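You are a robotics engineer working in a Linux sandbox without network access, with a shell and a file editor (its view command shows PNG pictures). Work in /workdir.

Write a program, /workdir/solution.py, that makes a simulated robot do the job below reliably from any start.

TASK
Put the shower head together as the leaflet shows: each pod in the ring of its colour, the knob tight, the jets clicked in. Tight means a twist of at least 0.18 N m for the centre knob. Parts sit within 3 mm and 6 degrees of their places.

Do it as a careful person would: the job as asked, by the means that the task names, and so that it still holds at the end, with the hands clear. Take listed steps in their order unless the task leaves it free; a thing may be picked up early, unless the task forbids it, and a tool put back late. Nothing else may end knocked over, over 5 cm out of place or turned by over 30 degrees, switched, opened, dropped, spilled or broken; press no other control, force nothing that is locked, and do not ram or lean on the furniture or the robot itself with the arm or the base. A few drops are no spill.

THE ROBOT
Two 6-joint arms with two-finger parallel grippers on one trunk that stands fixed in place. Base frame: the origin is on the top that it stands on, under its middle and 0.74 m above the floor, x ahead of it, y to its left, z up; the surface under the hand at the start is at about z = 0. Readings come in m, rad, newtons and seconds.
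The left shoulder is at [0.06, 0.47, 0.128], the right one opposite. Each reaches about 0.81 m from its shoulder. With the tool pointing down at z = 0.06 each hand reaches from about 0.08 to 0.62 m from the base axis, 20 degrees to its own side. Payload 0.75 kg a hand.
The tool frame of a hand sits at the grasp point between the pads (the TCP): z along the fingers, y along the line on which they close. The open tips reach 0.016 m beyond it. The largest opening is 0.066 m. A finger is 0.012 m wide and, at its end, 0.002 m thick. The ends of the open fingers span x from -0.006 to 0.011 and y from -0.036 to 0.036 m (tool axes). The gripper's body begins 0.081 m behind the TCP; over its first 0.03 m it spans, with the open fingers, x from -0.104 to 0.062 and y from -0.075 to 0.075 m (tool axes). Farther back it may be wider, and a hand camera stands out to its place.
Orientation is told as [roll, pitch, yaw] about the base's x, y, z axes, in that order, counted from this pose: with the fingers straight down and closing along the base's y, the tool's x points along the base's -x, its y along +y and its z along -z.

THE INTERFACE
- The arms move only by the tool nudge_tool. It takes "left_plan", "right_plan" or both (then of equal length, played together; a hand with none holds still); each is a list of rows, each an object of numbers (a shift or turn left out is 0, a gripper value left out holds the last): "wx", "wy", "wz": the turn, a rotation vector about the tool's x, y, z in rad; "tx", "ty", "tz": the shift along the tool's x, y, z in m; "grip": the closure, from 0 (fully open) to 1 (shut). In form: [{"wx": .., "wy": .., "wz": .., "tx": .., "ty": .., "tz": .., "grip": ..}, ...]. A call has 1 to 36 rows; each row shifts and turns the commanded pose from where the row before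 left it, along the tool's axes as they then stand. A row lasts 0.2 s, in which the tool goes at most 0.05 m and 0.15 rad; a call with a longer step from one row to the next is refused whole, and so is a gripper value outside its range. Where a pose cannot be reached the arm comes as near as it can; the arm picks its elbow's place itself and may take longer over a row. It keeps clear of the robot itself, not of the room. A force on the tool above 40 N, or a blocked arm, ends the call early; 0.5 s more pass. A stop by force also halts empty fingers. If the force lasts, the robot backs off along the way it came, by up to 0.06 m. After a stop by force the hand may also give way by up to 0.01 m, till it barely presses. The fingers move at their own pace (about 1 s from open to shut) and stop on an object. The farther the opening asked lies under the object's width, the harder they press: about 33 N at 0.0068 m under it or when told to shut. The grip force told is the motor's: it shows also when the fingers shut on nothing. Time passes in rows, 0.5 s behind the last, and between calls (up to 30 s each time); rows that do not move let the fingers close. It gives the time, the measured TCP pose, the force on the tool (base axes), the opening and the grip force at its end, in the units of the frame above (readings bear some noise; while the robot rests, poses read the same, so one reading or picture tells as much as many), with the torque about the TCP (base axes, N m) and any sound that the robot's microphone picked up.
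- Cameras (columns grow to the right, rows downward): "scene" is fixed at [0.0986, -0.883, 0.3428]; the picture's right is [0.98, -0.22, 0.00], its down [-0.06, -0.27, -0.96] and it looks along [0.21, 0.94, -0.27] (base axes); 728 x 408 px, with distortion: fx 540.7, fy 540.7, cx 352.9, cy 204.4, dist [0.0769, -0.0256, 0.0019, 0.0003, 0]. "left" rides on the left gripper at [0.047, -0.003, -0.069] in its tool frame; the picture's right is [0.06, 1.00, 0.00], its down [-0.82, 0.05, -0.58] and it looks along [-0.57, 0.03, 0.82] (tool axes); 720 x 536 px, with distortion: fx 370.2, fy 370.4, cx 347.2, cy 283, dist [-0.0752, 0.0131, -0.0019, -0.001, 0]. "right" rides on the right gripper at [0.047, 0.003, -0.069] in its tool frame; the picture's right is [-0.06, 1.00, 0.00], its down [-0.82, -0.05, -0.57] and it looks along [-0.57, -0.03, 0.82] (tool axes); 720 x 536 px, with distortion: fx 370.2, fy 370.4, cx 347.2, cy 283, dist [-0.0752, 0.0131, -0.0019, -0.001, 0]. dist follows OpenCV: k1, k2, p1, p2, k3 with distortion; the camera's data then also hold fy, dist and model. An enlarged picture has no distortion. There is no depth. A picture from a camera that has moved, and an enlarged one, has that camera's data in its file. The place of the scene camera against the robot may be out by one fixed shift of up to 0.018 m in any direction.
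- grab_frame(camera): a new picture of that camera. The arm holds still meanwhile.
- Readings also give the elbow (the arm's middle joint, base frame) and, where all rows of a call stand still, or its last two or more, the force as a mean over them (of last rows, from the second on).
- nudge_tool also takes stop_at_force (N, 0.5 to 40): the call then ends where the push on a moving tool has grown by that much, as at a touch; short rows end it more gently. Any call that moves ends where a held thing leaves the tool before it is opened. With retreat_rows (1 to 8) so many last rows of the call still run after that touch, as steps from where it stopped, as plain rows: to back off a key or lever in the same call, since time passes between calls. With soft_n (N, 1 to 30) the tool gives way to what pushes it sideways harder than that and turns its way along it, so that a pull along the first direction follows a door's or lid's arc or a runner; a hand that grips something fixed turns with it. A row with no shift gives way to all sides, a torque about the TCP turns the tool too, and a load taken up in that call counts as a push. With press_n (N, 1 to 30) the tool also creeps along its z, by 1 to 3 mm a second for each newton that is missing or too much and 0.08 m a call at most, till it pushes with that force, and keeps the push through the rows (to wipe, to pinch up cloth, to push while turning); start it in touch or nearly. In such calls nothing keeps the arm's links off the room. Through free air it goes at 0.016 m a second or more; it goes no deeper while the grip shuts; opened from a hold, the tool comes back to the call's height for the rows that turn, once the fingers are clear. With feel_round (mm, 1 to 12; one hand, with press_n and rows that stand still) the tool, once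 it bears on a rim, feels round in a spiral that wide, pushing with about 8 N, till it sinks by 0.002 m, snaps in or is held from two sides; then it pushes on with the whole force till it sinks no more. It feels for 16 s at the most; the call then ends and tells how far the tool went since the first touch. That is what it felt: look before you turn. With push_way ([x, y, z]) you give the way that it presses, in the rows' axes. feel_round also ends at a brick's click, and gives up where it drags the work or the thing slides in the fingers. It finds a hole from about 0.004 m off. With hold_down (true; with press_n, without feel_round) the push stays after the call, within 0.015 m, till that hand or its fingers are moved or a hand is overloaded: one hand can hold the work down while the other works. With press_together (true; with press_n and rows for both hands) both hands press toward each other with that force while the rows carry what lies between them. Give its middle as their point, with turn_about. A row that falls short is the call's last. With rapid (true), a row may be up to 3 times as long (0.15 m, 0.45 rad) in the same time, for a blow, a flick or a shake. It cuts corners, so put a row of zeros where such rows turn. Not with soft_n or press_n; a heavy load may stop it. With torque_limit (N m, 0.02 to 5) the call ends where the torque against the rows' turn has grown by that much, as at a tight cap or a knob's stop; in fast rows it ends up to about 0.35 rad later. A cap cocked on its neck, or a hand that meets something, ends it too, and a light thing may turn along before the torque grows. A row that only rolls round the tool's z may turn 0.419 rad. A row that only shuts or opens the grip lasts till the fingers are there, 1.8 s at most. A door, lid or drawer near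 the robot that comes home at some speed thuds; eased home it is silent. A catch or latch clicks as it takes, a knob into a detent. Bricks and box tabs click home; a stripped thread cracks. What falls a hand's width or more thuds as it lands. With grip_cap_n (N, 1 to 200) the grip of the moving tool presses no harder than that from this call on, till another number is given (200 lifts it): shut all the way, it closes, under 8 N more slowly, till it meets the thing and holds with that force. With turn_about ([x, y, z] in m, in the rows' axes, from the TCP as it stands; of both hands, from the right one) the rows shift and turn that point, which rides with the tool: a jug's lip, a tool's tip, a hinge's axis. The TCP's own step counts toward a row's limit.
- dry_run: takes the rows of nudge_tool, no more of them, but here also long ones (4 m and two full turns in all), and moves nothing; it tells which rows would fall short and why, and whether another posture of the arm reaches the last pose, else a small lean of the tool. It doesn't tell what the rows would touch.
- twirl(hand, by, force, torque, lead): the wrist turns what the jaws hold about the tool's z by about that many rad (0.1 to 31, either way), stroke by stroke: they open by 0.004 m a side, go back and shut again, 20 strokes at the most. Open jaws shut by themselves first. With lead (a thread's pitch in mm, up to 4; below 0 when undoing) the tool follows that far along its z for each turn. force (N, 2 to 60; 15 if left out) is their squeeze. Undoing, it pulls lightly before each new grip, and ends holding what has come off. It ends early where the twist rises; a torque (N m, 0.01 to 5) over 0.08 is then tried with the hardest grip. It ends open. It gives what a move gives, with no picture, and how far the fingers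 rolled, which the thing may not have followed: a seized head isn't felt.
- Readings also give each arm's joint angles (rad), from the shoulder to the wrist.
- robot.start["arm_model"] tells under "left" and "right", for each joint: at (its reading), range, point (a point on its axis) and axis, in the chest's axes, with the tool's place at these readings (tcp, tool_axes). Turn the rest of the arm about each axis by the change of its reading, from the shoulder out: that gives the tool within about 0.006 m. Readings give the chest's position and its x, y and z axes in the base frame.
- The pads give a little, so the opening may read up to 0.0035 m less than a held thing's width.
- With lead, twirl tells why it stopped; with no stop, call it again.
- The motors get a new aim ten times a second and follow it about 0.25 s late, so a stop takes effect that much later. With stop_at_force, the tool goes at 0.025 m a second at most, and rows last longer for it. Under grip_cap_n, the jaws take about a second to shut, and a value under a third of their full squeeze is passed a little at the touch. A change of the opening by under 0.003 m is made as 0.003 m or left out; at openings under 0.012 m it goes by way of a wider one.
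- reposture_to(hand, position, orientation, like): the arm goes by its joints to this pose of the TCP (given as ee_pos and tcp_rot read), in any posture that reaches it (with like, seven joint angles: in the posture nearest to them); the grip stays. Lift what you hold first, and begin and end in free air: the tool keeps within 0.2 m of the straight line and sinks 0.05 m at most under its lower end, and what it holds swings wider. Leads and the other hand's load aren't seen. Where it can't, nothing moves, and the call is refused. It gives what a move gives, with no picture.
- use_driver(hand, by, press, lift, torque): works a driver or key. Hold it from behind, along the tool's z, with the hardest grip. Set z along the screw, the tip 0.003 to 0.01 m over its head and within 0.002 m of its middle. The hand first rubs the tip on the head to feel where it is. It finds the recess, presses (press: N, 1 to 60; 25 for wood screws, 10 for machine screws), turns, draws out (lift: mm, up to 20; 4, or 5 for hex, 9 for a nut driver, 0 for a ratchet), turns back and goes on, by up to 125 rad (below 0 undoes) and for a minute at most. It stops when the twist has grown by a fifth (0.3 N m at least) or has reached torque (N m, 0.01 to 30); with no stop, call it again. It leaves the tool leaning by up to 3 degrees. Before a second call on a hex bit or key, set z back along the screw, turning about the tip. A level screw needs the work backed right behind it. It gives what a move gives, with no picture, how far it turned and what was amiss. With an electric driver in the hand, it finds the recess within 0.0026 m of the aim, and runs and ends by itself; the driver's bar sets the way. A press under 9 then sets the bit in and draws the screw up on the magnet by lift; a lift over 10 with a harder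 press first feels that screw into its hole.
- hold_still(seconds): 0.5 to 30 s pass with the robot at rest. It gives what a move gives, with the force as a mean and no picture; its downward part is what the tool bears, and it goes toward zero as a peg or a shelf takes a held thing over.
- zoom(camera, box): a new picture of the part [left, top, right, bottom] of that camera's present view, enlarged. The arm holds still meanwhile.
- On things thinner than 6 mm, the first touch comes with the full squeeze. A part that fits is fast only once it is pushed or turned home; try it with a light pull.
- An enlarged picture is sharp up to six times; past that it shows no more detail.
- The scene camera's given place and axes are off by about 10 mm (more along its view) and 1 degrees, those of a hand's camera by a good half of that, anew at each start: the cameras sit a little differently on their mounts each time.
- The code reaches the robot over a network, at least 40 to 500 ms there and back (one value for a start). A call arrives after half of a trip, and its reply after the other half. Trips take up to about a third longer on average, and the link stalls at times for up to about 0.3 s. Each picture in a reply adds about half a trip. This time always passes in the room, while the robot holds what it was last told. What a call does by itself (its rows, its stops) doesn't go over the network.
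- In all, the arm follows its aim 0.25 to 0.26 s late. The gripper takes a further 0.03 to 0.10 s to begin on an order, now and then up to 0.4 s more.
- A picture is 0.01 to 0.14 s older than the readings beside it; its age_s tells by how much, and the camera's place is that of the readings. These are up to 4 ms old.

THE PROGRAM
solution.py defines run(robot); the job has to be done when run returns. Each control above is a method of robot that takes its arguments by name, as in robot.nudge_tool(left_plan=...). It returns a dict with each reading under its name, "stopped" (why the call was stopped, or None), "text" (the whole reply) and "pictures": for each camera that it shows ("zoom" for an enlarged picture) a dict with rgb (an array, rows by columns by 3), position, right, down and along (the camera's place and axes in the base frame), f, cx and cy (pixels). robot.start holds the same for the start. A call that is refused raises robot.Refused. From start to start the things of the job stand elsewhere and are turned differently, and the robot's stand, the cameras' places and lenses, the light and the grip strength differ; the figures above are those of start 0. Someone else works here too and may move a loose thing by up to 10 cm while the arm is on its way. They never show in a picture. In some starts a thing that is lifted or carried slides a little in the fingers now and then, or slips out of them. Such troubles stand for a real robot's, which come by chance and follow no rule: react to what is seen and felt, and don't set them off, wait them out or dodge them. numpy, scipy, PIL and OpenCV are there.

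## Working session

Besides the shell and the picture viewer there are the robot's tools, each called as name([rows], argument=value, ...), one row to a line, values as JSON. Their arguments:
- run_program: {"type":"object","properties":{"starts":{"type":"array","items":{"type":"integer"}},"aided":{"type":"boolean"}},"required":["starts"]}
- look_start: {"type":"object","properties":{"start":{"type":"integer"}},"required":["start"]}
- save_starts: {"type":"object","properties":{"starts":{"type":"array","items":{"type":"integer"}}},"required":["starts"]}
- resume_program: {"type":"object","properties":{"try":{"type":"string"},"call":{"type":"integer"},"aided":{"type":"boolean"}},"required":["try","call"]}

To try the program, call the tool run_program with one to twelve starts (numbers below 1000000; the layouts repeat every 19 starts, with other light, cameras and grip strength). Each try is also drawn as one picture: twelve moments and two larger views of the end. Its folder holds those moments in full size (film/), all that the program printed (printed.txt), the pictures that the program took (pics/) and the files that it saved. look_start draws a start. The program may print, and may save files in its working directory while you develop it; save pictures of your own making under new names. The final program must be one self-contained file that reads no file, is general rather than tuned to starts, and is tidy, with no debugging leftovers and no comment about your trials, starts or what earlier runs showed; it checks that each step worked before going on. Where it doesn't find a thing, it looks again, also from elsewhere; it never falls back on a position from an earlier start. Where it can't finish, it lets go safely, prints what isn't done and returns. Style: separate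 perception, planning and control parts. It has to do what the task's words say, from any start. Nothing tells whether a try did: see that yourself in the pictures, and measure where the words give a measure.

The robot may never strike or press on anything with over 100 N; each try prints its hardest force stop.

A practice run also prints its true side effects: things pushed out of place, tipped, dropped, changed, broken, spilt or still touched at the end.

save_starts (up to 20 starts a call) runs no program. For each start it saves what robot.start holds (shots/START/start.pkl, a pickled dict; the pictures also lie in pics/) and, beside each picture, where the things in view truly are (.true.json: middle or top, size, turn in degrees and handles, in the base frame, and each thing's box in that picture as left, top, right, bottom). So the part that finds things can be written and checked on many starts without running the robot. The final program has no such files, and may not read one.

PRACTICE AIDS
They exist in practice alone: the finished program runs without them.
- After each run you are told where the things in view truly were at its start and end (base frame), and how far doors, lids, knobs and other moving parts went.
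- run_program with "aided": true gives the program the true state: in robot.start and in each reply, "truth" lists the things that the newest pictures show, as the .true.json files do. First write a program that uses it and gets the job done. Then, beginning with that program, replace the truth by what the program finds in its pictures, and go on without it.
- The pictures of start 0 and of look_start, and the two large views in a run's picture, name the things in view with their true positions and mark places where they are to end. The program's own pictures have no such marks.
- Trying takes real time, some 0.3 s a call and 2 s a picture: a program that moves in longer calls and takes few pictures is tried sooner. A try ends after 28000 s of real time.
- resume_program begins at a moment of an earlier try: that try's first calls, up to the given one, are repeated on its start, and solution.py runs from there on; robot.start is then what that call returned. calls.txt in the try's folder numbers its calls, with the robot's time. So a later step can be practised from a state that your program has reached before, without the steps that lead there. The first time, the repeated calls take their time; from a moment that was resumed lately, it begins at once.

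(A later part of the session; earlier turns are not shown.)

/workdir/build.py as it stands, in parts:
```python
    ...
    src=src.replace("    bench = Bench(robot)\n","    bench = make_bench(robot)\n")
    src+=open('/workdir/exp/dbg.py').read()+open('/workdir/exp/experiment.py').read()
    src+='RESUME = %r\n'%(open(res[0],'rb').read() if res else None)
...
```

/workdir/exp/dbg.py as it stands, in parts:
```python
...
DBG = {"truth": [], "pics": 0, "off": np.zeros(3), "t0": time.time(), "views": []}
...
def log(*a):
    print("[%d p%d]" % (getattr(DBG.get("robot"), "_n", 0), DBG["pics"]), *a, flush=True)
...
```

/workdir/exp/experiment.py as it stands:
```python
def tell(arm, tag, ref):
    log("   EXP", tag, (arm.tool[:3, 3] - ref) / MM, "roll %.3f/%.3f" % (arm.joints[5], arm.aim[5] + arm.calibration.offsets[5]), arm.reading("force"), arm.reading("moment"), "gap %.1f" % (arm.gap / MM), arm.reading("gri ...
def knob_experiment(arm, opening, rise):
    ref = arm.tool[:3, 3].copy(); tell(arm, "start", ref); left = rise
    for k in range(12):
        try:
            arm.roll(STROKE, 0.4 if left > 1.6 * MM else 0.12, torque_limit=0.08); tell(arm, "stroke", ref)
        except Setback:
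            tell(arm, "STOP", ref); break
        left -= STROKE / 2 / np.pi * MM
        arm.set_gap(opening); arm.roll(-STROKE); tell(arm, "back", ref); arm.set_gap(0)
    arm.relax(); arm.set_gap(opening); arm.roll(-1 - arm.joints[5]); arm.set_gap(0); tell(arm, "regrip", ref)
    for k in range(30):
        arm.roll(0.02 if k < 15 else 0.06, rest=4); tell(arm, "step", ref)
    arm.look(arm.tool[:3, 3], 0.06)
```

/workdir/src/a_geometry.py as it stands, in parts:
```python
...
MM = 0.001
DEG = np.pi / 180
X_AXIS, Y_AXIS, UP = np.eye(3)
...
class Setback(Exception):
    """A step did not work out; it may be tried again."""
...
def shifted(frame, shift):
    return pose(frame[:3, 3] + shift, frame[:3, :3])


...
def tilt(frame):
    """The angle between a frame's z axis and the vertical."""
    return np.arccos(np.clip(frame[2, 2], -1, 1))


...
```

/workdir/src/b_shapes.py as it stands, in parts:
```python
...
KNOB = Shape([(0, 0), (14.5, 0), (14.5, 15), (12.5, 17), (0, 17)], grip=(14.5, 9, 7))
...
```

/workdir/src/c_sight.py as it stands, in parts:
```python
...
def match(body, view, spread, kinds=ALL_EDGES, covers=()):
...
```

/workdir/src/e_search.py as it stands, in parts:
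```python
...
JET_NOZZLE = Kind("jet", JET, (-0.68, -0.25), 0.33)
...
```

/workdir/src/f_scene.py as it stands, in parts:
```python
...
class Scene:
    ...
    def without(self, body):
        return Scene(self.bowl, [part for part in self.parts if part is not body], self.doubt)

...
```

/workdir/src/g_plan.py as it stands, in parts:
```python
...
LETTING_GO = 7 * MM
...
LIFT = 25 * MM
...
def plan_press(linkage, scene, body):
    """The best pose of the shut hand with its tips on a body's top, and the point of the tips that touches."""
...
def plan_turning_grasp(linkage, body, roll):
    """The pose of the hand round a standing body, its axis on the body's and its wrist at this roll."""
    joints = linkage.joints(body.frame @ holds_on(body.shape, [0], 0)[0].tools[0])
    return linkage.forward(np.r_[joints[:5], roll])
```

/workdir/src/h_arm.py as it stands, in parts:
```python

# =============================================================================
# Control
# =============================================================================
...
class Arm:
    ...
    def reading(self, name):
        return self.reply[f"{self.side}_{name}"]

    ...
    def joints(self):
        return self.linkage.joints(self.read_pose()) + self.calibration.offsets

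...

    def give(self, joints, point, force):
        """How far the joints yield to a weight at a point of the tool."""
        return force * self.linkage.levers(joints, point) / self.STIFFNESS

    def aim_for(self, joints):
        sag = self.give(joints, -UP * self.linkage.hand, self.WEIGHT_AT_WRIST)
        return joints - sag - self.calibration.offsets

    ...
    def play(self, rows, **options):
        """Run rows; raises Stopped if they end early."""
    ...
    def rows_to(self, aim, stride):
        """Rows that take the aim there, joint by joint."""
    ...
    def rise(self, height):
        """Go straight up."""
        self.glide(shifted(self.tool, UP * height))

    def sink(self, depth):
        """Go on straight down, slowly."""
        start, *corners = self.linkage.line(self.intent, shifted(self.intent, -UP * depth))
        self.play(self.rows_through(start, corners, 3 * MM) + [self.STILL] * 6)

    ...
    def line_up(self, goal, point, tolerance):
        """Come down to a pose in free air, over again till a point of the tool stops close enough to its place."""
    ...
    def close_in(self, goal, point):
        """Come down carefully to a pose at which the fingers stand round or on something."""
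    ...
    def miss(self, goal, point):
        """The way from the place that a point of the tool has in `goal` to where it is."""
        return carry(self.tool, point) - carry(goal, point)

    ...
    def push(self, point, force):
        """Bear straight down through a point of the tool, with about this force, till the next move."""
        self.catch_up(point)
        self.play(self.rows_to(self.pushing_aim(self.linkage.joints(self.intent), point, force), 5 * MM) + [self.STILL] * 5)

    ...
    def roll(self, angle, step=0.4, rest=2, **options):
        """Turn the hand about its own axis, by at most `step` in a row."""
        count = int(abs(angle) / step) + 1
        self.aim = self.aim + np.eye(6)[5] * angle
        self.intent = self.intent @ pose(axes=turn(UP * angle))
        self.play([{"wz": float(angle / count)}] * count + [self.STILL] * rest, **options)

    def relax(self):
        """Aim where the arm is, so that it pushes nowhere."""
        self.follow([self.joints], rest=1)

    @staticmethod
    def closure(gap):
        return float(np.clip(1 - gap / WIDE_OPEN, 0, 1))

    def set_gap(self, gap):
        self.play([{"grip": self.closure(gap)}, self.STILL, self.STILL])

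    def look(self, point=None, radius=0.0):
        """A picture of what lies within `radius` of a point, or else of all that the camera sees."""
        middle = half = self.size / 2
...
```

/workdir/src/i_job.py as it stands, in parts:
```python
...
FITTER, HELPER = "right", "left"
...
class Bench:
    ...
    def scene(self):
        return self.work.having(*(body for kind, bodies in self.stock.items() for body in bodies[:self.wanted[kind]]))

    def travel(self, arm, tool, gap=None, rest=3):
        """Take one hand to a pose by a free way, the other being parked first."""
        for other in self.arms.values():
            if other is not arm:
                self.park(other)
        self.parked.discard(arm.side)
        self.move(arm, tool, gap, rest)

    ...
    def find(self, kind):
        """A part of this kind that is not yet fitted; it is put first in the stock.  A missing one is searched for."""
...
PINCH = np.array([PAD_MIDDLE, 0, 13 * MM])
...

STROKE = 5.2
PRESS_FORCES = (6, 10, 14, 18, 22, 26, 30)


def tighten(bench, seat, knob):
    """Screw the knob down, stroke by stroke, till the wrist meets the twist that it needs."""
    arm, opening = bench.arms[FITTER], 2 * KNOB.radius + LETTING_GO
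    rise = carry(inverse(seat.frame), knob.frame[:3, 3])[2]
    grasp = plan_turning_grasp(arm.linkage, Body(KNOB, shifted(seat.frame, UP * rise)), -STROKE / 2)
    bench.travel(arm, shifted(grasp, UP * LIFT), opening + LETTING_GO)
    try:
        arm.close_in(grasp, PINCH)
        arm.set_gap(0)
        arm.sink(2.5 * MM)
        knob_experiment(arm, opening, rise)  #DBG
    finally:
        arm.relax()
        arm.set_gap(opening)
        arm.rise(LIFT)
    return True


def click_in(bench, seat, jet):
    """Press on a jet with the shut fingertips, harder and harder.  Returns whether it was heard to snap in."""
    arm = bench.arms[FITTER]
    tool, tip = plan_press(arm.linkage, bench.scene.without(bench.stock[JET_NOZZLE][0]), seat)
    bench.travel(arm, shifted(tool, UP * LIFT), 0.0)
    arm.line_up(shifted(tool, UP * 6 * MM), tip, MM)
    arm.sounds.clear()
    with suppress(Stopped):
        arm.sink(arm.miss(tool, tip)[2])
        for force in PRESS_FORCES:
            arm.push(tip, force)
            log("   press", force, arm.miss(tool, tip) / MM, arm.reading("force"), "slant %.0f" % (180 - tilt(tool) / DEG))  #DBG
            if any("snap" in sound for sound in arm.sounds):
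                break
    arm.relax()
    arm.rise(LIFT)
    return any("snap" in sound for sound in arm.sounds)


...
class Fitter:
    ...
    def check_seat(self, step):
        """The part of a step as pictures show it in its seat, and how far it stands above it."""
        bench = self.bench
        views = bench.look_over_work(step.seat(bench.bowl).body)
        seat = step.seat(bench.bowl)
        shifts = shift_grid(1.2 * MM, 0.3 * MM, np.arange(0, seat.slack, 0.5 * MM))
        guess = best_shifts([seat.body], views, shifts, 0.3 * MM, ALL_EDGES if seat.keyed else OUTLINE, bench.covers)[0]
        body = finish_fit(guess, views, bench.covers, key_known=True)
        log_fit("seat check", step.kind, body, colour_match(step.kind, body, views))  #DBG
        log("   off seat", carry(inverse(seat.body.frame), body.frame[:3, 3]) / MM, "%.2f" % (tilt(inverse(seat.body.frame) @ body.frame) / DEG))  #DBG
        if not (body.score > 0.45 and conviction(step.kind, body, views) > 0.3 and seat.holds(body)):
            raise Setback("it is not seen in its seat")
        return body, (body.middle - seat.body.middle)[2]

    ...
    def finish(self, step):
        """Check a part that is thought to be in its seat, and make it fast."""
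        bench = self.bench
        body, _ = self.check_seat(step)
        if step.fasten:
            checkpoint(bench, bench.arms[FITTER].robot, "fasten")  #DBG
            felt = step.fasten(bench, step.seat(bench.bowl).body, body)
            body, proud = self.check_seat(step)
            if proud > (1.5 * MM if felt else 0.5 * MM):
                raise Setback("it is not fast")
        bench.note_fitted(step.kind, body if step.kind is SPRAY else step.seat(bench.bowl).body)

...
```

```bash
cd /workdir; python - <<'EOF'
import re
p='src/i_job.py'; s=open(p).read()
a=s.index("STROKE = 5.2"); b=s.index("# =============================================================================\n# The job: the leaflet's steps")
new='''STROKE = 5.2
MOST_STROKES = 16
SNUG_TWIST = 0.08
TIGHT_TWIST = 0.32  # the 0.18 N m asked for, the wrist's own friction, and a margin
PRESS_FORCES = (6, 10, 14, 18, 22, 26, 30)


def spin_down(arm):
    """Turn the held knob through one stroke.  Returns whether it came down on its seat."""
    with suppress(Stopped):
        arm.roll(STROKE, 0.25, torque_limit=SNUG_TWIST)
        return False
    return True


def wrench(arm):
    """Turn the held knob on in small steps.  Returns whether it came to resist with the full twist."""
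    twists = [0.0]
    for _ in range(24):
        arm.roll(0.05, rest=4)
        twists.append(arm.reading("moment")[2])
        if np.mean(twists[-2:]) > TIGHT_TWIST:
            log("   wrench", twists)  #DBG
            return True
    log("   wrench failed", twists)  #DBG
    return False


def tighten(bench, seat, knob):
    """Screw the knob down, stroke by stroke, till the wrist meets the twist that it needs."""
    arm, width, snug = bench.arms[FITTER], 2 * KNOB.radius, False
    grasp = plan_turning_grasp(arm.linkage, seat, -STROKE / 2)
    first_grasp, middle = shifted(grasp, UP * (knob.middle - seat.middle)[2] / 2), shifted(grasp, -UP * 3 * MM)
    bench.travel(arm, shifted(first_grasp, UP * LIFT), width + 2 * LETTING_GO)
    try:
        arm.close_in(first_grasp, PINCH)
        for _ in range(MOST_STROKES):
            arm.set_gap(0)
            if abs(arm.gap - width) > 3.5 * MM:
                raise Setback("the fingers missed the knob")
            arm.float_about(middle)
            log("   stroke", arm.miss(grasp, PINCH) / MM, arm.reading("force"), "gap %.1f" % (arm.gap / MM))  #DBG
            if snug and wrench(arm):
                return True
            snug = not snug and spin_down(arm)
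            log("      end", arm.miss(grasp, PINCH) / MM, arm.reading("force"), arm.reading("moment"), "roll %.2f" % arm.joints[5])  #DBG
            if snug:
                arm.float_about(middle)
            arm.set_gap(width + LETTING_GO)
            arm.roll(-STROKE / 2 - arm.joints[5])
            middle = shifted(middle, -0.5 * arm.miss(shifted(grasp, -UP * MM), PINCH))
        raise Setback("the knob does not come tight")
    finally:
        arm.set_gap(width + LETTING_GO)
        arm.rise(LIFT)


def click_in(bench, seat, jet):
    """Press on a jet with the shut fingertips, harder and harder.  Returns whether it was heard to snap in."""
    arm = bench.arms[FITTER]
    if arm.heard("snap"):
        return True
    tool, tip = plan_press(arm.linkage, bench.scene.without(bench.stock[JET_NOZZLE][0]), seat)
    bench.travel(arm, shifted(tool, UP * LIFT), 0.0)
    arm.line_up(shifted(tool, UP * 6 * MM), tip, MM)
    with suppress(Stopped):
        arm.sink(arm.miss(tool, tip)[2])
        for force in PRESS_FORCES:
            arm.push(tip, force)
            log("   press", force, arm.miss(tool, tip) / MM, arm.reading("force"), "slant %.0f" % (180 - tilt(tool) / DEG))  #DBG
            if arm.heard("snap"):
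                break
    arm.relax()
    arm.rise(LIFT)
    return arm.heard("snap")


'''
s=s[:a]+new+s[b:]
s=s.replace('''            if proud > (1.5 * MM if felt else 0.5 * MM):''','''            if proud > (1.4 * MM if felt else 0.9 * MM):''')
s=s.replace('''        bench = self.bench
        part, seat = bench.find(step.kind), step.seat(bench.bowl)
''','''        bench = self.bench
        bench.arms[FITTER].sounds.clear()
        part, seat = bench.find(step.kind), step.seat(bench.bowl)
''')
open(p,'w').write(s)
p='src/h_arm.py'; s=open(p).read()
s=s.replace('''    @staticmethod
    def closure(gap):''','''    def float_about(self, goal):
        """Aim at a pose nearby, but for the wrist's roll, with no lead: when jolted, the arm settles about there."""
        self.play(self.rows_to(self.aim_for(np.r_[self.linkage.joints(goal)[:5], self.joints[5]]), 5 * MM))

    @staticmethod
    def closure(gap):''')
s=s.replace('''    def give(self, joints, point, force):''','''    def heard(self, word):
        return any(word in sound for sound in self.sounds)

    def give(self, joints, point, force):''')
open(p,'w').write(s)
open('exp/experiment.py','w').write('')
EOF
for x in "1 185 215" "3 243 262" "9 120 135" "9 200 212" "11 160 200"; do set -- $x; echo "=== start $1"; python - $1 $2 $3 <<'EOF'
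import sys,re
s,a,b=sys.argv[1:]
for l in open(f'/workdir/runs/017_start{s}/printed.txt'):
    m=re.match(r'\[(\d+) ',l)
    if m and int(a)<=int(m[1])<=int(b): print(re.sub(' +',' ',l.rstrip())[:200])
EOF
done
```

```text
=== start 1
[186 p66] hover 0.57 [-0.4 -0.4 0. ]
[188 p66] line_up [ 0.21 1.45 -0.31] yaw -0.17 elbow 0.60
[189 p66] line_up [-1.09 1.44 1.11] yaw -0.24 elbow 0.60
[190 p66] line_up [0.89 0.65 1.06] yaw -0.10 elbow 0.61
[192 p66] closed in [0.92 0.56 0.86]
[193 p66] gap 20.4 22.0 27.9 [0.61 0.28 0.53]
[196 p67] in hand 0.85 [ 5. 0. 13.85] -> [ 4.68 0.48 13.01] axis [-44.22 0. -36.44] -> [-43.15 -0.58 -37.69]
[198 p67] line_up [1.29 1.3 0.76] yaw 0.19 elbow 1.03
[199 p67] line_up [-0.43 0.27 0.25] yaw 0.20 elbow 1.05
[200 p68] in hand 0.80 [ 4.68 0.48 13.01] -> [ 6.8 -0.07 9.55] axis [-43.15 -0.58 -37.69] -> [-46.18 0.03 -33.92]
[200 p68] SETBACK it cannot be set down the way that it is held
[213 p71] inspect right white pod score 0.77 col 0.73 [154.88 -42.21 12.91] tilt 89.9 | truth off [-0.12 1.79 1.91] tilt 90 bear 0.2
[213 p71] errand right to [154.99 -45. 9.66] tilt 0 merit -7.5 open 36 psi 50 slant 40 t=628
[215 p72] hover 0.58 [-0.4 0. 0. ]
=== start 3
[243 p78] bowl 0.71 [ 0.16 0.21 -0.12] 0.12 heading -0.15
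[243 p78] seat check black pod score 0.74 col 0.62 [411.75 10.14 25.86] tilt 0.7 | truth off [-3.25 2.14 -0.14] tilt 0
[243 p78] off seat [ 0.09 -0.56 0.1 ] 0.62
[243 p78] ===== brown pod t=828 clock=684.1
[248 p80] inspect left brown pod score 0.90 col 0.97 [266.14 94.93 19.96] tilt 0.3 | truth off [-4.86 1.93 -0.04] tilt 0 bear 0.3
[248 p80] errand right SEAT merit -6.6 open 36 psi 10 slant 10 t=842
[251 p81] hover 0.61 [ 1. -0.2 0. ]
[253 p81] line_up [ 0.67 -0.3 -2.96] yaw 0.13 elbow 0.59
[254 p81] SETBACK the fingers met something
[262 p83] inspect left brown pod score 0.91 col 0.91 [266.21 95.11 20.11] tilt 0.2 | truth off [-4.79 2.11 0.11] tilt 0 bear 0.5
[262 p83] errand right SEAT merit -6.5 open 36 psi 10 slant 10 t=876
=== start 9
[120 p50] in hand 0.51 [ 4.04 0.01 12.82] -> [8.33 0.13 6.92] axis [-10.65 -0.47 -56.3 ] -> [-15.44 -0.79 -55.17]
[122 p51] in hand 0.85 [8.33 0.13 6.92] -> [ 3.54 0.12 13.58] axis [-15.44 -0.79 -55.17] -> [-10.23 -0.61 -56.37]
[124 p52] in hand 0.82 [ 3.54 0.12 13.58] -> [ 3.47 0.11 13.77] axis [-10.23 -0.61 -56.37] -> [-10.49 -0.51 -56.32]
[126 p52] line_up [2.26 1.26 1.3 ] yaw 0.08 elbow 0.79
[127 p52] line_up [0.24 0.72 0.39] yaw 0.10 elbow 0.81
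[128 p53] in hand 0.53 [ 3.47 0.11 13.77] -> [ 6.16 -0.41 9.41] axis [-10.49 -0.51 -56.32] -> [-10.43 0.8 -56.33]
[128 p53] SETBACK it does not sit still in the fingers
=== start 9
[203 p70] inspect right black pod score 0.89 col 0.94 [187.49 60.12 8.93] tilt 0.2 | truth off [4.49 2.12 0.93] tilt 0 bear 0.2
[203 p70] errand right SEAT merit -1.4 open 36 psi 10 slant 10 t=627
[205 p71] hover 0.15 [2.4 2.4 0. ]
[205 p71] SETBACK it is no longer where it was
[212 p73] inspect right black pod score 0.07 col 0.00 [175.35 76.81 15.85] tilt 120.0 | truth off [ 19.35 -70.19 7.85] tilt 0 bear 2.1
=== start 11
[160 p58] line_up [ 0.13 -0. 0.18] yaw -0.24 elbow 1.00
[161 p59] in hand 0.89 [ 3.46 0.24 10.26] -> [ 3.52 0.3 10.23] axis [ 19.56 0.27 -53.85] -> [ 19.25 -0.21 -53.96]
[162 p59] sunk [0.19 0.16 5.68] [-3.3, -1.4, 10.0]
[163 p59] sunk [0.8 1.01 5.48] [-5.8, -3.9, 16.9]
[164 p59] pushed [0.06 0.57 5.7 ] [0.3, 3.0, 8.5]
[165 p59] rocked [-0.77 -0.6 5.57] [-1.3, -1.3, 7.2]
[166 p59] rocked [-0.29 -1.13 5.19] [-0.5, -0.4, 12.4]
[167 p59] rocked [-0.82 -2.04 5.48] [-1.0, -3.2, 8.1]
[169 p60] in hand 0.86 [ 3.52 0.3 10.23] -> [ 3.48 0.28 10.22] axis [ 19.25 -0.21 -53.96] -> [ 19.55 -0.08 -53.86]
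[171 p61] in hand 0.89 [ 3.48 0.28 10.22] -> [ 3.5 0.18 10.23] axis [ 19.55 -0.08 -53.86] -> [ 19.3 0.64 -53.94]
[173 p61] line_up [0.5 1.41 0.23] yaw -0.07 elbow 0.99
[174 p61] line_up [ 0.21 -0.24 0.81] yaw -0.26 elbow 0.99
[175 p62] in hand 0.89 [ 3.5 0.18 10.23] -> [ 3.36 0.05 10.32] axis [ 19.3 0.64 -53.94] -> [ 19.91 1.69 -53.7 ]
[176 p62] sunk [ 0.35 -0.46 5.72] [-2.6, -0.7, 8.5]
[177 p62] sunk [1.08 0.22 5.73] [-5.0, -5.3, 11.8]
[178 p62] pushed [0.98 0.23 5.73] [1.5, 0.3, 10.4]
[179 p62] rocked [ 0.2 -1.33 5.53] [0.6, 0.0, 9.1]
[180 p62] rocked [-0.45 -1.93 5.21] [-1.2, 1.4, 13.7]
[181 p62] rocked [-0.2 -1.38 5.12] [-0.7, 0.8, 14.8]
[183 p63] in hand 0.89 [ 3.36 0.05 10.32] -> [ 3.46 0.41 10.22] axis [ 19.91 1.69 -53.7 ] -> [ 19.61 -1.14 -53.82]
[183 p63] SETBACK it would not go down
[195 p65] inspect left white pod score 0.86 col 0.81 [169.35 177.52 8.57] tilt 0.3 | truth off [-7.65 2.52 0.57] tilt 0 bear -1.3
[195 p65] errand right SEAT merit -7.9 open 36 psi 20 slant 20 t=780
[198 p66] hover 0.54 [-0.2 0. 0. ]
[200 p66] line_up [ 0.69 0.65 -0.8 ] yaw 0.01 elbow 0.42
```

```bash
cd /workdir; cat > exp/lines.py <<'EOF'
import sys,re,glob
run,s,a,b=sys.argv[1:]
for l in open(f'/workdir/runs/{int(run):03d}_start{s}/printed.txt'):
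    m=re.match(r'\[(\d+) ',l)
    if m and int(a)<=int(m[1])<=int(b): print(re.sub(' +',' ',l.rstrip())[:200])
EOF
python exp/lines.py 17 9 95 150; echo; python exp/lines.py 17 11 140 161;  python exp/lines.py 17 11 200 235; echo; for s in 0 1 3 5 9 11; do grep "in hand" runs/017_start$s/printed.txt | awk '{printf "%s ", $5}'; echo; done
```

```text
[97 p44] sight left [0.78 0.76 0.72 0.76] 4
[97 p44] adjust [0.11 0.13 0.14 0.13 0.11 0.21 0.15 0.19 0.21 0.19 0.19 0.16 0.16 0.21 0.13 0.15 0.11 0.09 0.13 0.15 0.15 0.11 0.12 0.13 0.21 0.21] [421.71 -65.06 12.24] 0.11218917947856687 0.69472244
[97 p44] stock spray plate 0.63*(413,-220) 0.11(536,-271)
[97 p44] stock flow limiter 0.64*(384,17)
[97 p44] stock brown pod 0.65*(189,-174) 0.15(383,81)
[97 p44] stock channel plate 0.73*(423,169)
[97 p44] stock rotor 0.57*(376,79)
[97 p44] stock jet 0.65*(332,-300) 0.64*(247,-191) 0.63*(306,-213) 0.43*(290,-415)
[97 p44] stock white pod 0.66*(215,153) 0.17(526,-293) 0.15(236,251)
[97 p44] stock centre knob 0.60*(440,-355) 0.32(420,-5) 0.27(236,246)
[97 p44] stock black pod 0.69*(188,60) 0.22(161,-499) 0.19(374,-40)
[97 p44] ===== flow limiter t=240 clock=125.4
[102 p46] inspect right flow limiter score 0.87 col 0.90 [384.51 17.72 20.42] tilt 0.2 | truth off [5.51 4.72 0.42] tilt 0 bear -0.0
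[102 p46] errand right SEAT merit -2.5 open 28 psi 10 slant 10 t=269
[104 p47] hover 0.60 [ 0. -0.6 0. ]
[106 p47] line_up [0.68 0.88 1.16] yaw -0.07 elbow 0.74
[108 p47] closed in [ 0.76 0.35 -0.39]
[109 p47] gap 12.7 14.0 32.9 [ 0.65 -0.47 -2.02]
[112 p48] in hand 0.83 [ 3.88 0. 13.84] -> [ 3.48 0.14 13.73] axis [ -9.87 0. -56.44] -> [-10.51 -1.18 -56.31]
[114 p48] line_up [2.1 1.54 0.94] yaw 0.05 elbow 0.81
[115 p48] line_up [ 0.39 -0.24 1.28] yaw 0.02 elbow 0.83
[116 p49] in hand 0.54 [ 3.48 0.14 13.73] -> [ 4.04 0.01 12.82] axis [-10.51 -1.18 -56.31] -> [-10.65 -0.47 -56.3 ]
[118 p49] line_up [1.99 1.27 1.52] yaw 0.03 elbow 0.80
[119 p49] line_up [0.1 0.56 0.91] yaw 0.38 elbow 0.81
[120 p50] in hand 0.51 [ 4.04 0.01 12.82] -> [8.33 0.13 6.92] axis [-10.65 -0.47 -56.3 ] -> [-15.44 -0.79 -55.17]
[122 p51] in hand 0.85 [8.33 0.13 6.92] -> [ 3.54 0.12 13.58] axis [-15.44 -0.79 -55.17] -> [-10.23 -0.61 -56.37]
[124 p52] in hand 0.82 [ 3.54 0.12 13.58] -> [ 3.47 0.11 13.77] axis [-10.23 -0.61 -56.37] -> [-10.49 -0.51 -56.32]
[126 p52] line_up [2.26 1.26 1.3 ] yaw 0.08 elbow 0.79
[127 p52] line_up [0.24 0.72 0.39] yaw 0.10 elbow 0.81
[128 p53] in hand 0.53 [ 3.47 0.11 13.77] -> [ 6.16 -0.41 9.41] axis [-10.49 -0.51 -56.32] -> [-10.43 0.8 -56.33]
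[128 p53] SETBACK it does not sit still in the fingers
[139 p55] inspect right flow limiter score 0.82 col 0.92 [385.66 18.83 20.39] tilt 0.6 | truth off [5.66 4.83 0.39] tilt 0 bear -0.1
[139 p55] errand right SEAT merit -2.6 open 28 psi 10 slant 11 t=416
[141 p56] hover 0.59 [0. 0. 0.]
[143 p56] line_up [ 0.2 0.76 -2.22] yaw 0.18 elbow 0.61
[146 p56] closed in [0.54 1.04 0.09]
[147 p56] gap 12.4 14.0 32.2 [ 0.45 1.04 -0.42]
[150 p57] in hand 0.83 [ 1.57 0. 15.35] -> [ 1.35 0.09 15.45] axis [ 9.98 0. -56.42] -> [ 10.18 0.01 -56.38]

[142 p55] in hand 0.90 [ 1.17 0. 12.42] -> [ 3.45 0.21 10.28] axis [ 20.08 -0. -53.66] -> [ 19.42 0.51 -53.9 ]
[144 p55] line_up [0.91 1.89 0.29] yaw -0.04 elbow 1.09
[145 p55] line_up [-0.45 0.32 0.07] yaw -0.11 elbow 1.10
[146 p56] in hand 0.90 [ 3.45 0.21 10.28] -> [ 3.35 0.43 10.3 ] axis [ 19.42 0.51 -53.9 ] -> [ 19.99 -1.21 -53.68]
[147 p56] sunk [0.02 0.77 5.69] [-1.0, -1.2, 4.4]
[148 p56] sunk [2.41 2.67 5.73] [-0.3, -0.8, 13.1]
[149 p56] pushed [-0.42 0.35 5.78] [2.6, 2.0, 8.8]
[150 p56] rocked [-0.7 -0.75 5.57] [-1.2, -1.5, 14.6]
[151 p56] rocked [-0.16 -1.89 5.15] [-1.2, -0.3, 13.5]
[152 p56] rocked [-0.15 -2.63 4.93] [-3.6, -2.2, 15.2]
[154 p57] in hand 0.90 [ 3.35 0.43 10.3 ] -> [ 3.47 0.22 10.26] axis [ 19.99 -1.21 -53.68] -> [ 19.5 0.47 -53.87]
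[156 p58] in hand 0.90 [ 3.47 0.22 10.26] -> [ 3.46 0.24 10.26] axis [ 19.5 0.47 -53.87] -> [ 19.56 0.27 -53.85]
[158 p58] line_up [ 1.17 1.04 -1.12] yaw -0.15 elbow 0.99
[159 p58] line_up [1.09 0.29 2.17] yaw -0.40 elbow 1.00
[160 p58] line_up [ 0.13 -0. 0.18] yaw -0.24 elbow 1.00
[161 p59] in hand 0.89 [ 3.46 0.24 10.26] -> [ 3.52 0.3 10.23] axis [ 19.56 0.27 -53.85] -> [ 19.25 -0.21 -53.96]
[200 p66] line_up [ 0.69 0.65 -0.8 ] yaw 0.01 elbow 0.42
[202 p66] closed in [0.59 1.03 0.15]
[203 p66] gap 20.4 22.0 31.9 [ 0.11 1.25 -0.03]
[206 p67] in hand 0.89 [ 0.46 0. 14.73] -> [ 1.58 0.29 12.48] axis [ 19.86 -0. -53.74] -> [ 19.26 -0.2 -53.96]
[208 p67] line_up [0.08 0.95 0.44] yaw -0.29 elbow 1.09
[209 p67] line_up [-0.08 -1.07 -0.75] yaw -0.23 elbow 1.09
[210 p67] line_up [0.3 1.44 0.44] yaw -0.02 elbow 1.08
[211 p67] line_up [-0.33 0.27 -0.64] yaw -0.15 elbow 1.09
[212 p68] in hand 0.89 [ 1.58 0.29 12.48] -> [ 1.34 0.32 12.59] axis [ 19.26 -0.2 -53.96] -> [ 20.5 -0.39 -53.5 ]
[213 p68] sunk [-0.08 0.5 3.08] [-0.5, -0.1, 3.0]
[214 p68] sunk [0.29 0.74 2.87] [-3.5, -1.9, 10.3]
[215 p68] pushed [0.19 0.67 2.88] [1.9, 1.8, 9.2]
[222 p70] bowl 0.71 [0.12 0.51 0.11] -0.25 heading 0.47
[222 p70] seat check white pod score 0.75 col 0.80 [438.17 -65.08 29.72] tilt 0.8 | truth off [-5.83 4.92 3.72] tilt 0
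[222 p70] off seat [0.37 0.05 0.11] 0.53
[222 p70] ===== black pod t=886 clock=616.8
[227 p72] inspect left black pod score 0.93 col 0.82 [230.9 200.35 21.38] tilt 0.4 | truth off [-8.1 3.35 1.38] tilt 0 bear -0.8
[227 p72] errand left to [154.99 15. 10.07] tilt 0 merit -2.9 open 36 psi 0 slant 0 t=898
[229 p73] hover 0.66 [-0.2 0.2 0. ]
[231 p73] line_up [ 0.94 -1.27 -0.77] yaw 0.08 elbow 1.93
[232 p73] line_up [ 0.51 -0.42 -1.02] yaw -0.14 elbow 1.93
[234 p73] closed in [ 0.35 -0.64 0.23]
[235 p73] gap 20.4 22.0 32.3 [ 0.24 -0. -0.49]

0.89 0.90 0.82 0.86 0.79 0.63 0.84 0.66 0.88 0.88 0.88 0.91 0.88 0.87 0.85 0.84 0.84 0.86 0.88 0.85 0.87 0.83 0.87 0.88 0.79 0.81 0.85 0.86 0.87 0.86 0.85 0.84 0.87 0.85 
0.84 0.85 0.87 0.82 0.83 0.85 0.85 0.80 0.88 0.83 0.82 0.54 0.42 0.87 0.59 0.89 0.89 0.88 0.90 0.84 0.84 0.88 0.86 0.81 0.79 0.88 0.88 0.73 0.73 0.88 0.86 0.88 0.88 0.88 0.89 0.88 0.87 
0.86 0.83 0.88 0.89 0.89 0.83 0.56 0.73 0.57 0.87 0.87 0.86 0.62 0.86 0.86 0.85 0.85 0.86 0.84 0.88 0.88 0.88 0.83 0.85 0.86 0.80 0.82 0.89 0.65 0.88 0.84 0.87 0.86 0.84 0.83 0.84 0.88 0.88 
0.78 0.84 0.82 0.52 0.79 0.51 0.89 0.86 0.83 0.86 0.89 0.90 0.85 0.84 0.82 0.75 0.84 0.83 0.82 0.75 0.78 0.87 0.88 0.84 0.84 0.86 0.86 0.85 0.84 
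0.83 0.54 0.51 0.85 0.82 0.53 0.83 0.86 0.82 0.44 0.87 0.49 0.86 0.90 0.89 0.89 0.87 0.84 0.85 0.79 0.87 0.87 0.81 0.75 0.85 0.81 0.87 0.85 0.75 0.77 0.89 0.89 0.84 0.84 
0.86 0.77 0.90 0.90 0.90 0.90 0.89 0.86 0.89 0.89 0.89 0.89 0.89 0.86 0.88 0.83 0.64 0.89 0.91 0.86 0.86 0.88 0.87 0.84 0.76 0.88 0.89 0.75 0.74 0.76 0.88 0.87 0.88 0.86 0.84 0.84 0.88 0.88 
```

```bash
cd /workdir; cat src/e_search.py
```

```text
# =============================================================================
# Perception: telling the parts apart, and searching the table for them
# =============================================================================

WORK_AREA = np.array([(0.10, -0.54), (0.56, 0.40)])
ANY_TILT = (0, 30, 60, 90, 120, 150, 180)


@dataclass(frozen=True)
class Kind:
    """A sort of part.

    `hue` is its redness and yellowness; `shade` is 1 for white and -1 for black.
    Shiny parts are better told by their `rim`, a radius and a height.
    """

    name: str
    shape: Shape
    hue: tuple
    hue_range: float
    shade: int = 0
    tilts: tuple = ANY_TILT
    rim: tuple = ()

    def hue_likeness(self, tones):
        return np.exp(-(np.linalg.norm(tones[..., 1:] - self.hue, axis=-1) / self.hue_range) ** 4)

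    def likeness(self, tones, background):
        """How much tones look like this kind, standing out from their background."""
        difference = tones - background
        likeness = self.hue_likeness(tones) * np.minimum(np.linalg.norm(difference, axis=-1) / 0.25, 1)
        return likeness * np.clip(1 + (self.shade * difference[..., 0] - 0.05) / 0.15 * abs(self.shade), 0, 1)


GREY = (0.04, 0.03)
BODY = Kind("shower head body", BOWL, GREY, 0.2, tilts=(0,), rim=(50 * MM, 39 * MM))
FLOW_LIMITER = Kind("flow limiter", LIMITER, (-0.42, 0.2), 0.27)
MINERAL_POD = Kind("white pod", POD, GREY, 0.17, shade=1)
CARBON_POD = Kind("black pod", POD, GREY, 0.17, shade=-1)
CLAY_POD = Kind("brown pod", POD, (0.52, 0.46), 0.24)
CHANNEL = Kind("channel plate", CHANNEL_PLATE, (-0.5, -0.62), 0.4, tilts=(0, 12))
MASSAGE_ROTOR = Kind("rotor", ROTOR, (0.56, 0.8), 0.32, tilts=(0, 15, 30))
SPRAY = Kind("spray plate", SPRAY_PLATE, GREY, 0.17, shade=1, tilts=(0, 12))
CENTRE_KNOB = Kind("centre knob", KNOB, GREY, 0.2, tilts=(0, 30, 60, 90), rim=(13.5 * MM, 16 * MM))
JET_NOZZLE = Kind("jet", JET, (-0.68, -0.25), 0.33)


def background_of(view, radius):
    """The tones that the picture would have without things of this radius."""
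    height, width = view.open.shape
    shrink = max(radius * view.focal / view.eye[2] / 3, 1)
    small = cv2.resize(view.tones, None, fx=1 / shrink, fy=1 / shrink, interpolation=cv2.INTER_AREA)
    hidden = cv2.resize(view.open, small.shape[1::-1], interpolation=cv2.INTER_NEAREST) == 0
    small[hidden] = np.median(small[~hidden], axis=0)
    offset = np.array([-3, 1.5, 1.5], np.float32)
    coded = cv2.medianBlur(np.clip((small + offset) * 80, 0, 255).astype(np.uint8), 19)
    return cv2.resize(coded.astype(np.float32) / 80 - offset, (width, height))


def patch_map(kind, views, points, free):
    """Over a grid of points, how far the views show a patch of this kind's colour and size."""
    size = kind.shape.girth / (points[0, 1, 0] - points[0, 0, 0])
    total, weight = np.zeros((2, *free.shape))
    for view in views:
        pixels = view.project(points).astype(np.float32)
        seen = cv2.remap(view.open, pixels, None, cv2.INTER_NEAREST) * free * -view.rays(pixels)[..., 2] ** 3
        likeness = kind.likeness(view.tones, background_of(view, kind.shape.girth)).astype(np.float32)
        likeness = cv2.remap(likeness, pixels, None, cv2.INTER_LINEAR) * seen
        total += ndimage.gaussian_filter(likeness, 0.5 * size) - ndimage.gaussian_filter(likeness, 1.5 * size)
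        weight += ndimage.gaussian_filter(seen, 0.5 * size)
    return total / (weight + 0.5)


def circle_votes(view, radius, height, points):
    """Over a grid of points, how much of a level circle about each the view shows."""
    rows, columns, angles, strength = view.edge_pixels
    pixels = np.c_[columns, rows].astype(float)
    places = view.on_level(pixels, height)[:, :2]
    along = view.on_level(pixels + np.c_[-np.sin(angles), np.cos(angles)], height)[:, :2] - places
    cell = points[0, 1, 0] - points[0, 0, 0]
    lengths = np.tile(np.minimum(np.linalg.norm(along, axis=1), cell) * strength, 2)
    inward = np.vstack([unit(along), -unit(along)])[:, ::-1] * (1, -1)
    centres = (np.vstack([places, places]) + radius * inward - points[0, 0, :2]) / cell + 0.5
    sectors = np.zeros((8, *points.shape[:2]))
    within = ((centres > 0) & (centres < points.shape[1::-1])).all(axis=1)
    sector = (np.arctan2(*inward[within].T) // (np.pi / 4)).astype(int) % 8
    np.add.at(sectors, (sector, *centres[within, ::-1].astype(int).T), lengths[within])
    blur = 0.1 * radius / cell
    return np.minimum(ndimage.gaussian_filter(sectors, (0, blur, blur)) * 8 * blur**2 / radius, 1).mean(axis=0)


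def rim_map(kind, views, points, free):
    """Over a grid of points, how far the views show this kind's rim, standing on the table or the board."""
    radius, height = kind.rim
    total, weight = np.zeros((2, *free.shape))
    for view in views:
        votes = np.maximum(*(circle_votes(view, radius, height + floor, points) for floor in (0, BOARD_TOP)))
        total += ndimage.maximum_filter(votes**3, 5)
        weight += view.shows(points)
    return ndimage.gaussian_filter(total / (ndimage.gaussian_filter(weight, 8) + 1), 1) * free * 2


def likely_places(kind, views, count, taken=lambda points: False):
    """Where on the table the views suggest a thing of this kind, the likeliest first."""
    cell = min(kind.shape.girth / (8 if kind.rim else 4), 4 * MM)
    xs, ys = (np.arange(low, high, cell) for low, high in WORK_AREA.T)
    points = np.stack(np.meshgrid(xs, ys, [kind.shape.height / 2 + BOARD_TOP * 0.7]), axis=-1)[:, :, 0]
    free = ~np.broadcast_to(taken(points), points.shape[:2])
    places = []
    for make_map in [rim_map] * bool(kind.rim) + [patch_map] * (kind is not BODY):
        score = make_map(kind, views, points, free)
        peaks = (score == ndimage.maximum_filter(score, int(2 * kind.shape.girth / cell) + 1)) & (score > 0.05)
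        best = points[peaks][np.argsort(-score[peaks])[:count]]
        places += [place for place in best if all(apart(place, other) > kind.shape.girth for other in places)]
    return places


def colour_match(kind, body, views):
    """How much the picture within a fitted body looks like this kind, from 0 to 1."""
    shape = body.shape
    inside = carry(body.frame, np.vstack([np.c_[circle(radius * 0.85, 8), np.full(8, height)] for radius, height in shape.walls[::2]]))
    around = body.middle + np.c_[circle(shape.radius * 2.2, 16), np.zeros(16)]
    shares = []
    for view in views:
        if view.shows(inside).any() and view.shows(around).any():
            tones = view.at(view.tones, view.project(inside[view.shows(inside)]))
            background = np.median(view.at(view.tones, view.project(around[view.shows(around)])), axis=0)
            shares.append(kind.likeness(tones, background).mean())
    return np.mean(shares) if shares else 0.0


def conviction(kind, body, views):
    return body.score * np.sqrt(colour_match(kind, body, views))


def rough_fit(kind, views, place, reach):
    """A fit near a place, from the three views that show it largest; scored by edges and colour."""
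    showing = sorted((view for view in views if view.shows(place[None])[0]), key=lambda view: -view.scale(place))
    near = [view.cropped(place, 1.5 * kind.shape.radius + kind.shape.girth + reach) for view in showing[:3]]
    if not near:
        return body_at(kind.shape, place)
    body = fit_anyhow(kind.shape, near, place, reach, kind.tilts)
    body.score = conviction(kind, body, near)
    return body


def take_stock(wanted, views):
    """For each kind, rough fits at its likely places, the most convincing first.  `wanted` tells how many there are."""
    stock, settled = {}, []

    def taken(points):
        return np.any([np.zeros(points.shape[:2], bool)] + [np.linalg.norm(points[..., :2] - body.middle[:2], axis=-1)
                                                           < body.shape.girth + 3 * MM for body in settled], axis=0)

    for kind in sorted(wanted, key=lambda kind: (kind.hue == GREY and kind is not SPRAY, -kind.shade)):
        places = likely_places(kind, views, wanted[kind] + (3 if kind.hue == GREY else 1), taken)
        fits = [rough_fit(kind, views, place, max(0.5 * kind.shape.girth, 10 * MM)) for place in places]
        stock[kind] = sorted((body for body in fits if body.score > 0.1), key=lambda body: -body.score)
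        settled += [body for body in stock[kind][:wanted[kind]] if body.score > 0.4]
    return stock


def ring_centres(bowl, views):
    """Where each pod belongs in the bowl's frame: the small ring is the limiter's, the others go by colour."""
    small, *large = np.roll(circle(RING_CIRCLE, 4), 2, axis=0)
    tones = []
    for centre in large:
        crest = carry(bowl.frame, np.c_[centre + circle(12.8 * MM, 24), np.full(24, 12 * MM)])
        tones.append(np.median(np.vstack([view.at(view.tones, view.project(crest))[view.shows(crest) & ~bowl.hides(crest, view.eye)]
                                          for view in views]), axis=0))
    white, black, brown = max(permutations(range(3)), key=lambda k: tones[k[0]][0] - tones[k[1]][0] + 2 * tones[k[2]][1:].sum())
    return {FLOW_LIMITER: small, MINERAL_POD: large[white], CARBON_POD: large[black], CLAY_POD: large[brown]}


def fit_in_hand(held, view):
    """Where a held part truly sits, in the tool frame; it may have slid, or swung about the line between the pads."""
    closing, pinch = view.tool[:3, 1], carry(view.tool, (0, 0, 14 * MM))
    fits = []
    for swing, reach in [(0, 1.6), (0, 3.2), *product((0, -8, 8, -16, 16, -28, 28, -45, 45), (7,))]:
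        swung = Body(held.shape, pose(pinch, turn(closing * swing * DEG)) @ pose(-pinch) @ view.tool @ held.frame)
        shifts = shift_grid(reach * MM, 0.2 * MM)[:, [0, 2, 1]] @ view.tool[:3, :3].T
        fits.append(finish_fit(best_shifts([swung], [view], shifts, 0.25 * MM)[0], [view], key_known=True))
    between_pads = [body for body in fits if abs((body.middle - pinch) @ closing) < MM] or fits
    best = max(between_pads, key=lambda body: evidence(body, [view]))
    return Body(held.shape, inverse(view.tool) @ best.frame, best.score)


def refit(body, views, covers):
    """A level body that may have been nudged a little."""
    spun = [body.spun(spin) for spin in np.arange(-6, 6.1, 1) * DEG]
    guesses = best_shifts(spun, views, shift_grid(7 * MM, 0.4 * MM), 0.4 * MM, ALL_EDGES, covers)[:3]
    fits = [refine(guess, views, (0.5, 0.4, 0.3, 0.2), ALL_EDGES, covers, tilting=False) for guess in guesses]
    best = max(fits, key=lambda fit: evidence(fit, views, covers))
    return Body(body.shape, best.frame, agreement(best, views, ALL_EDGES, covers))
```

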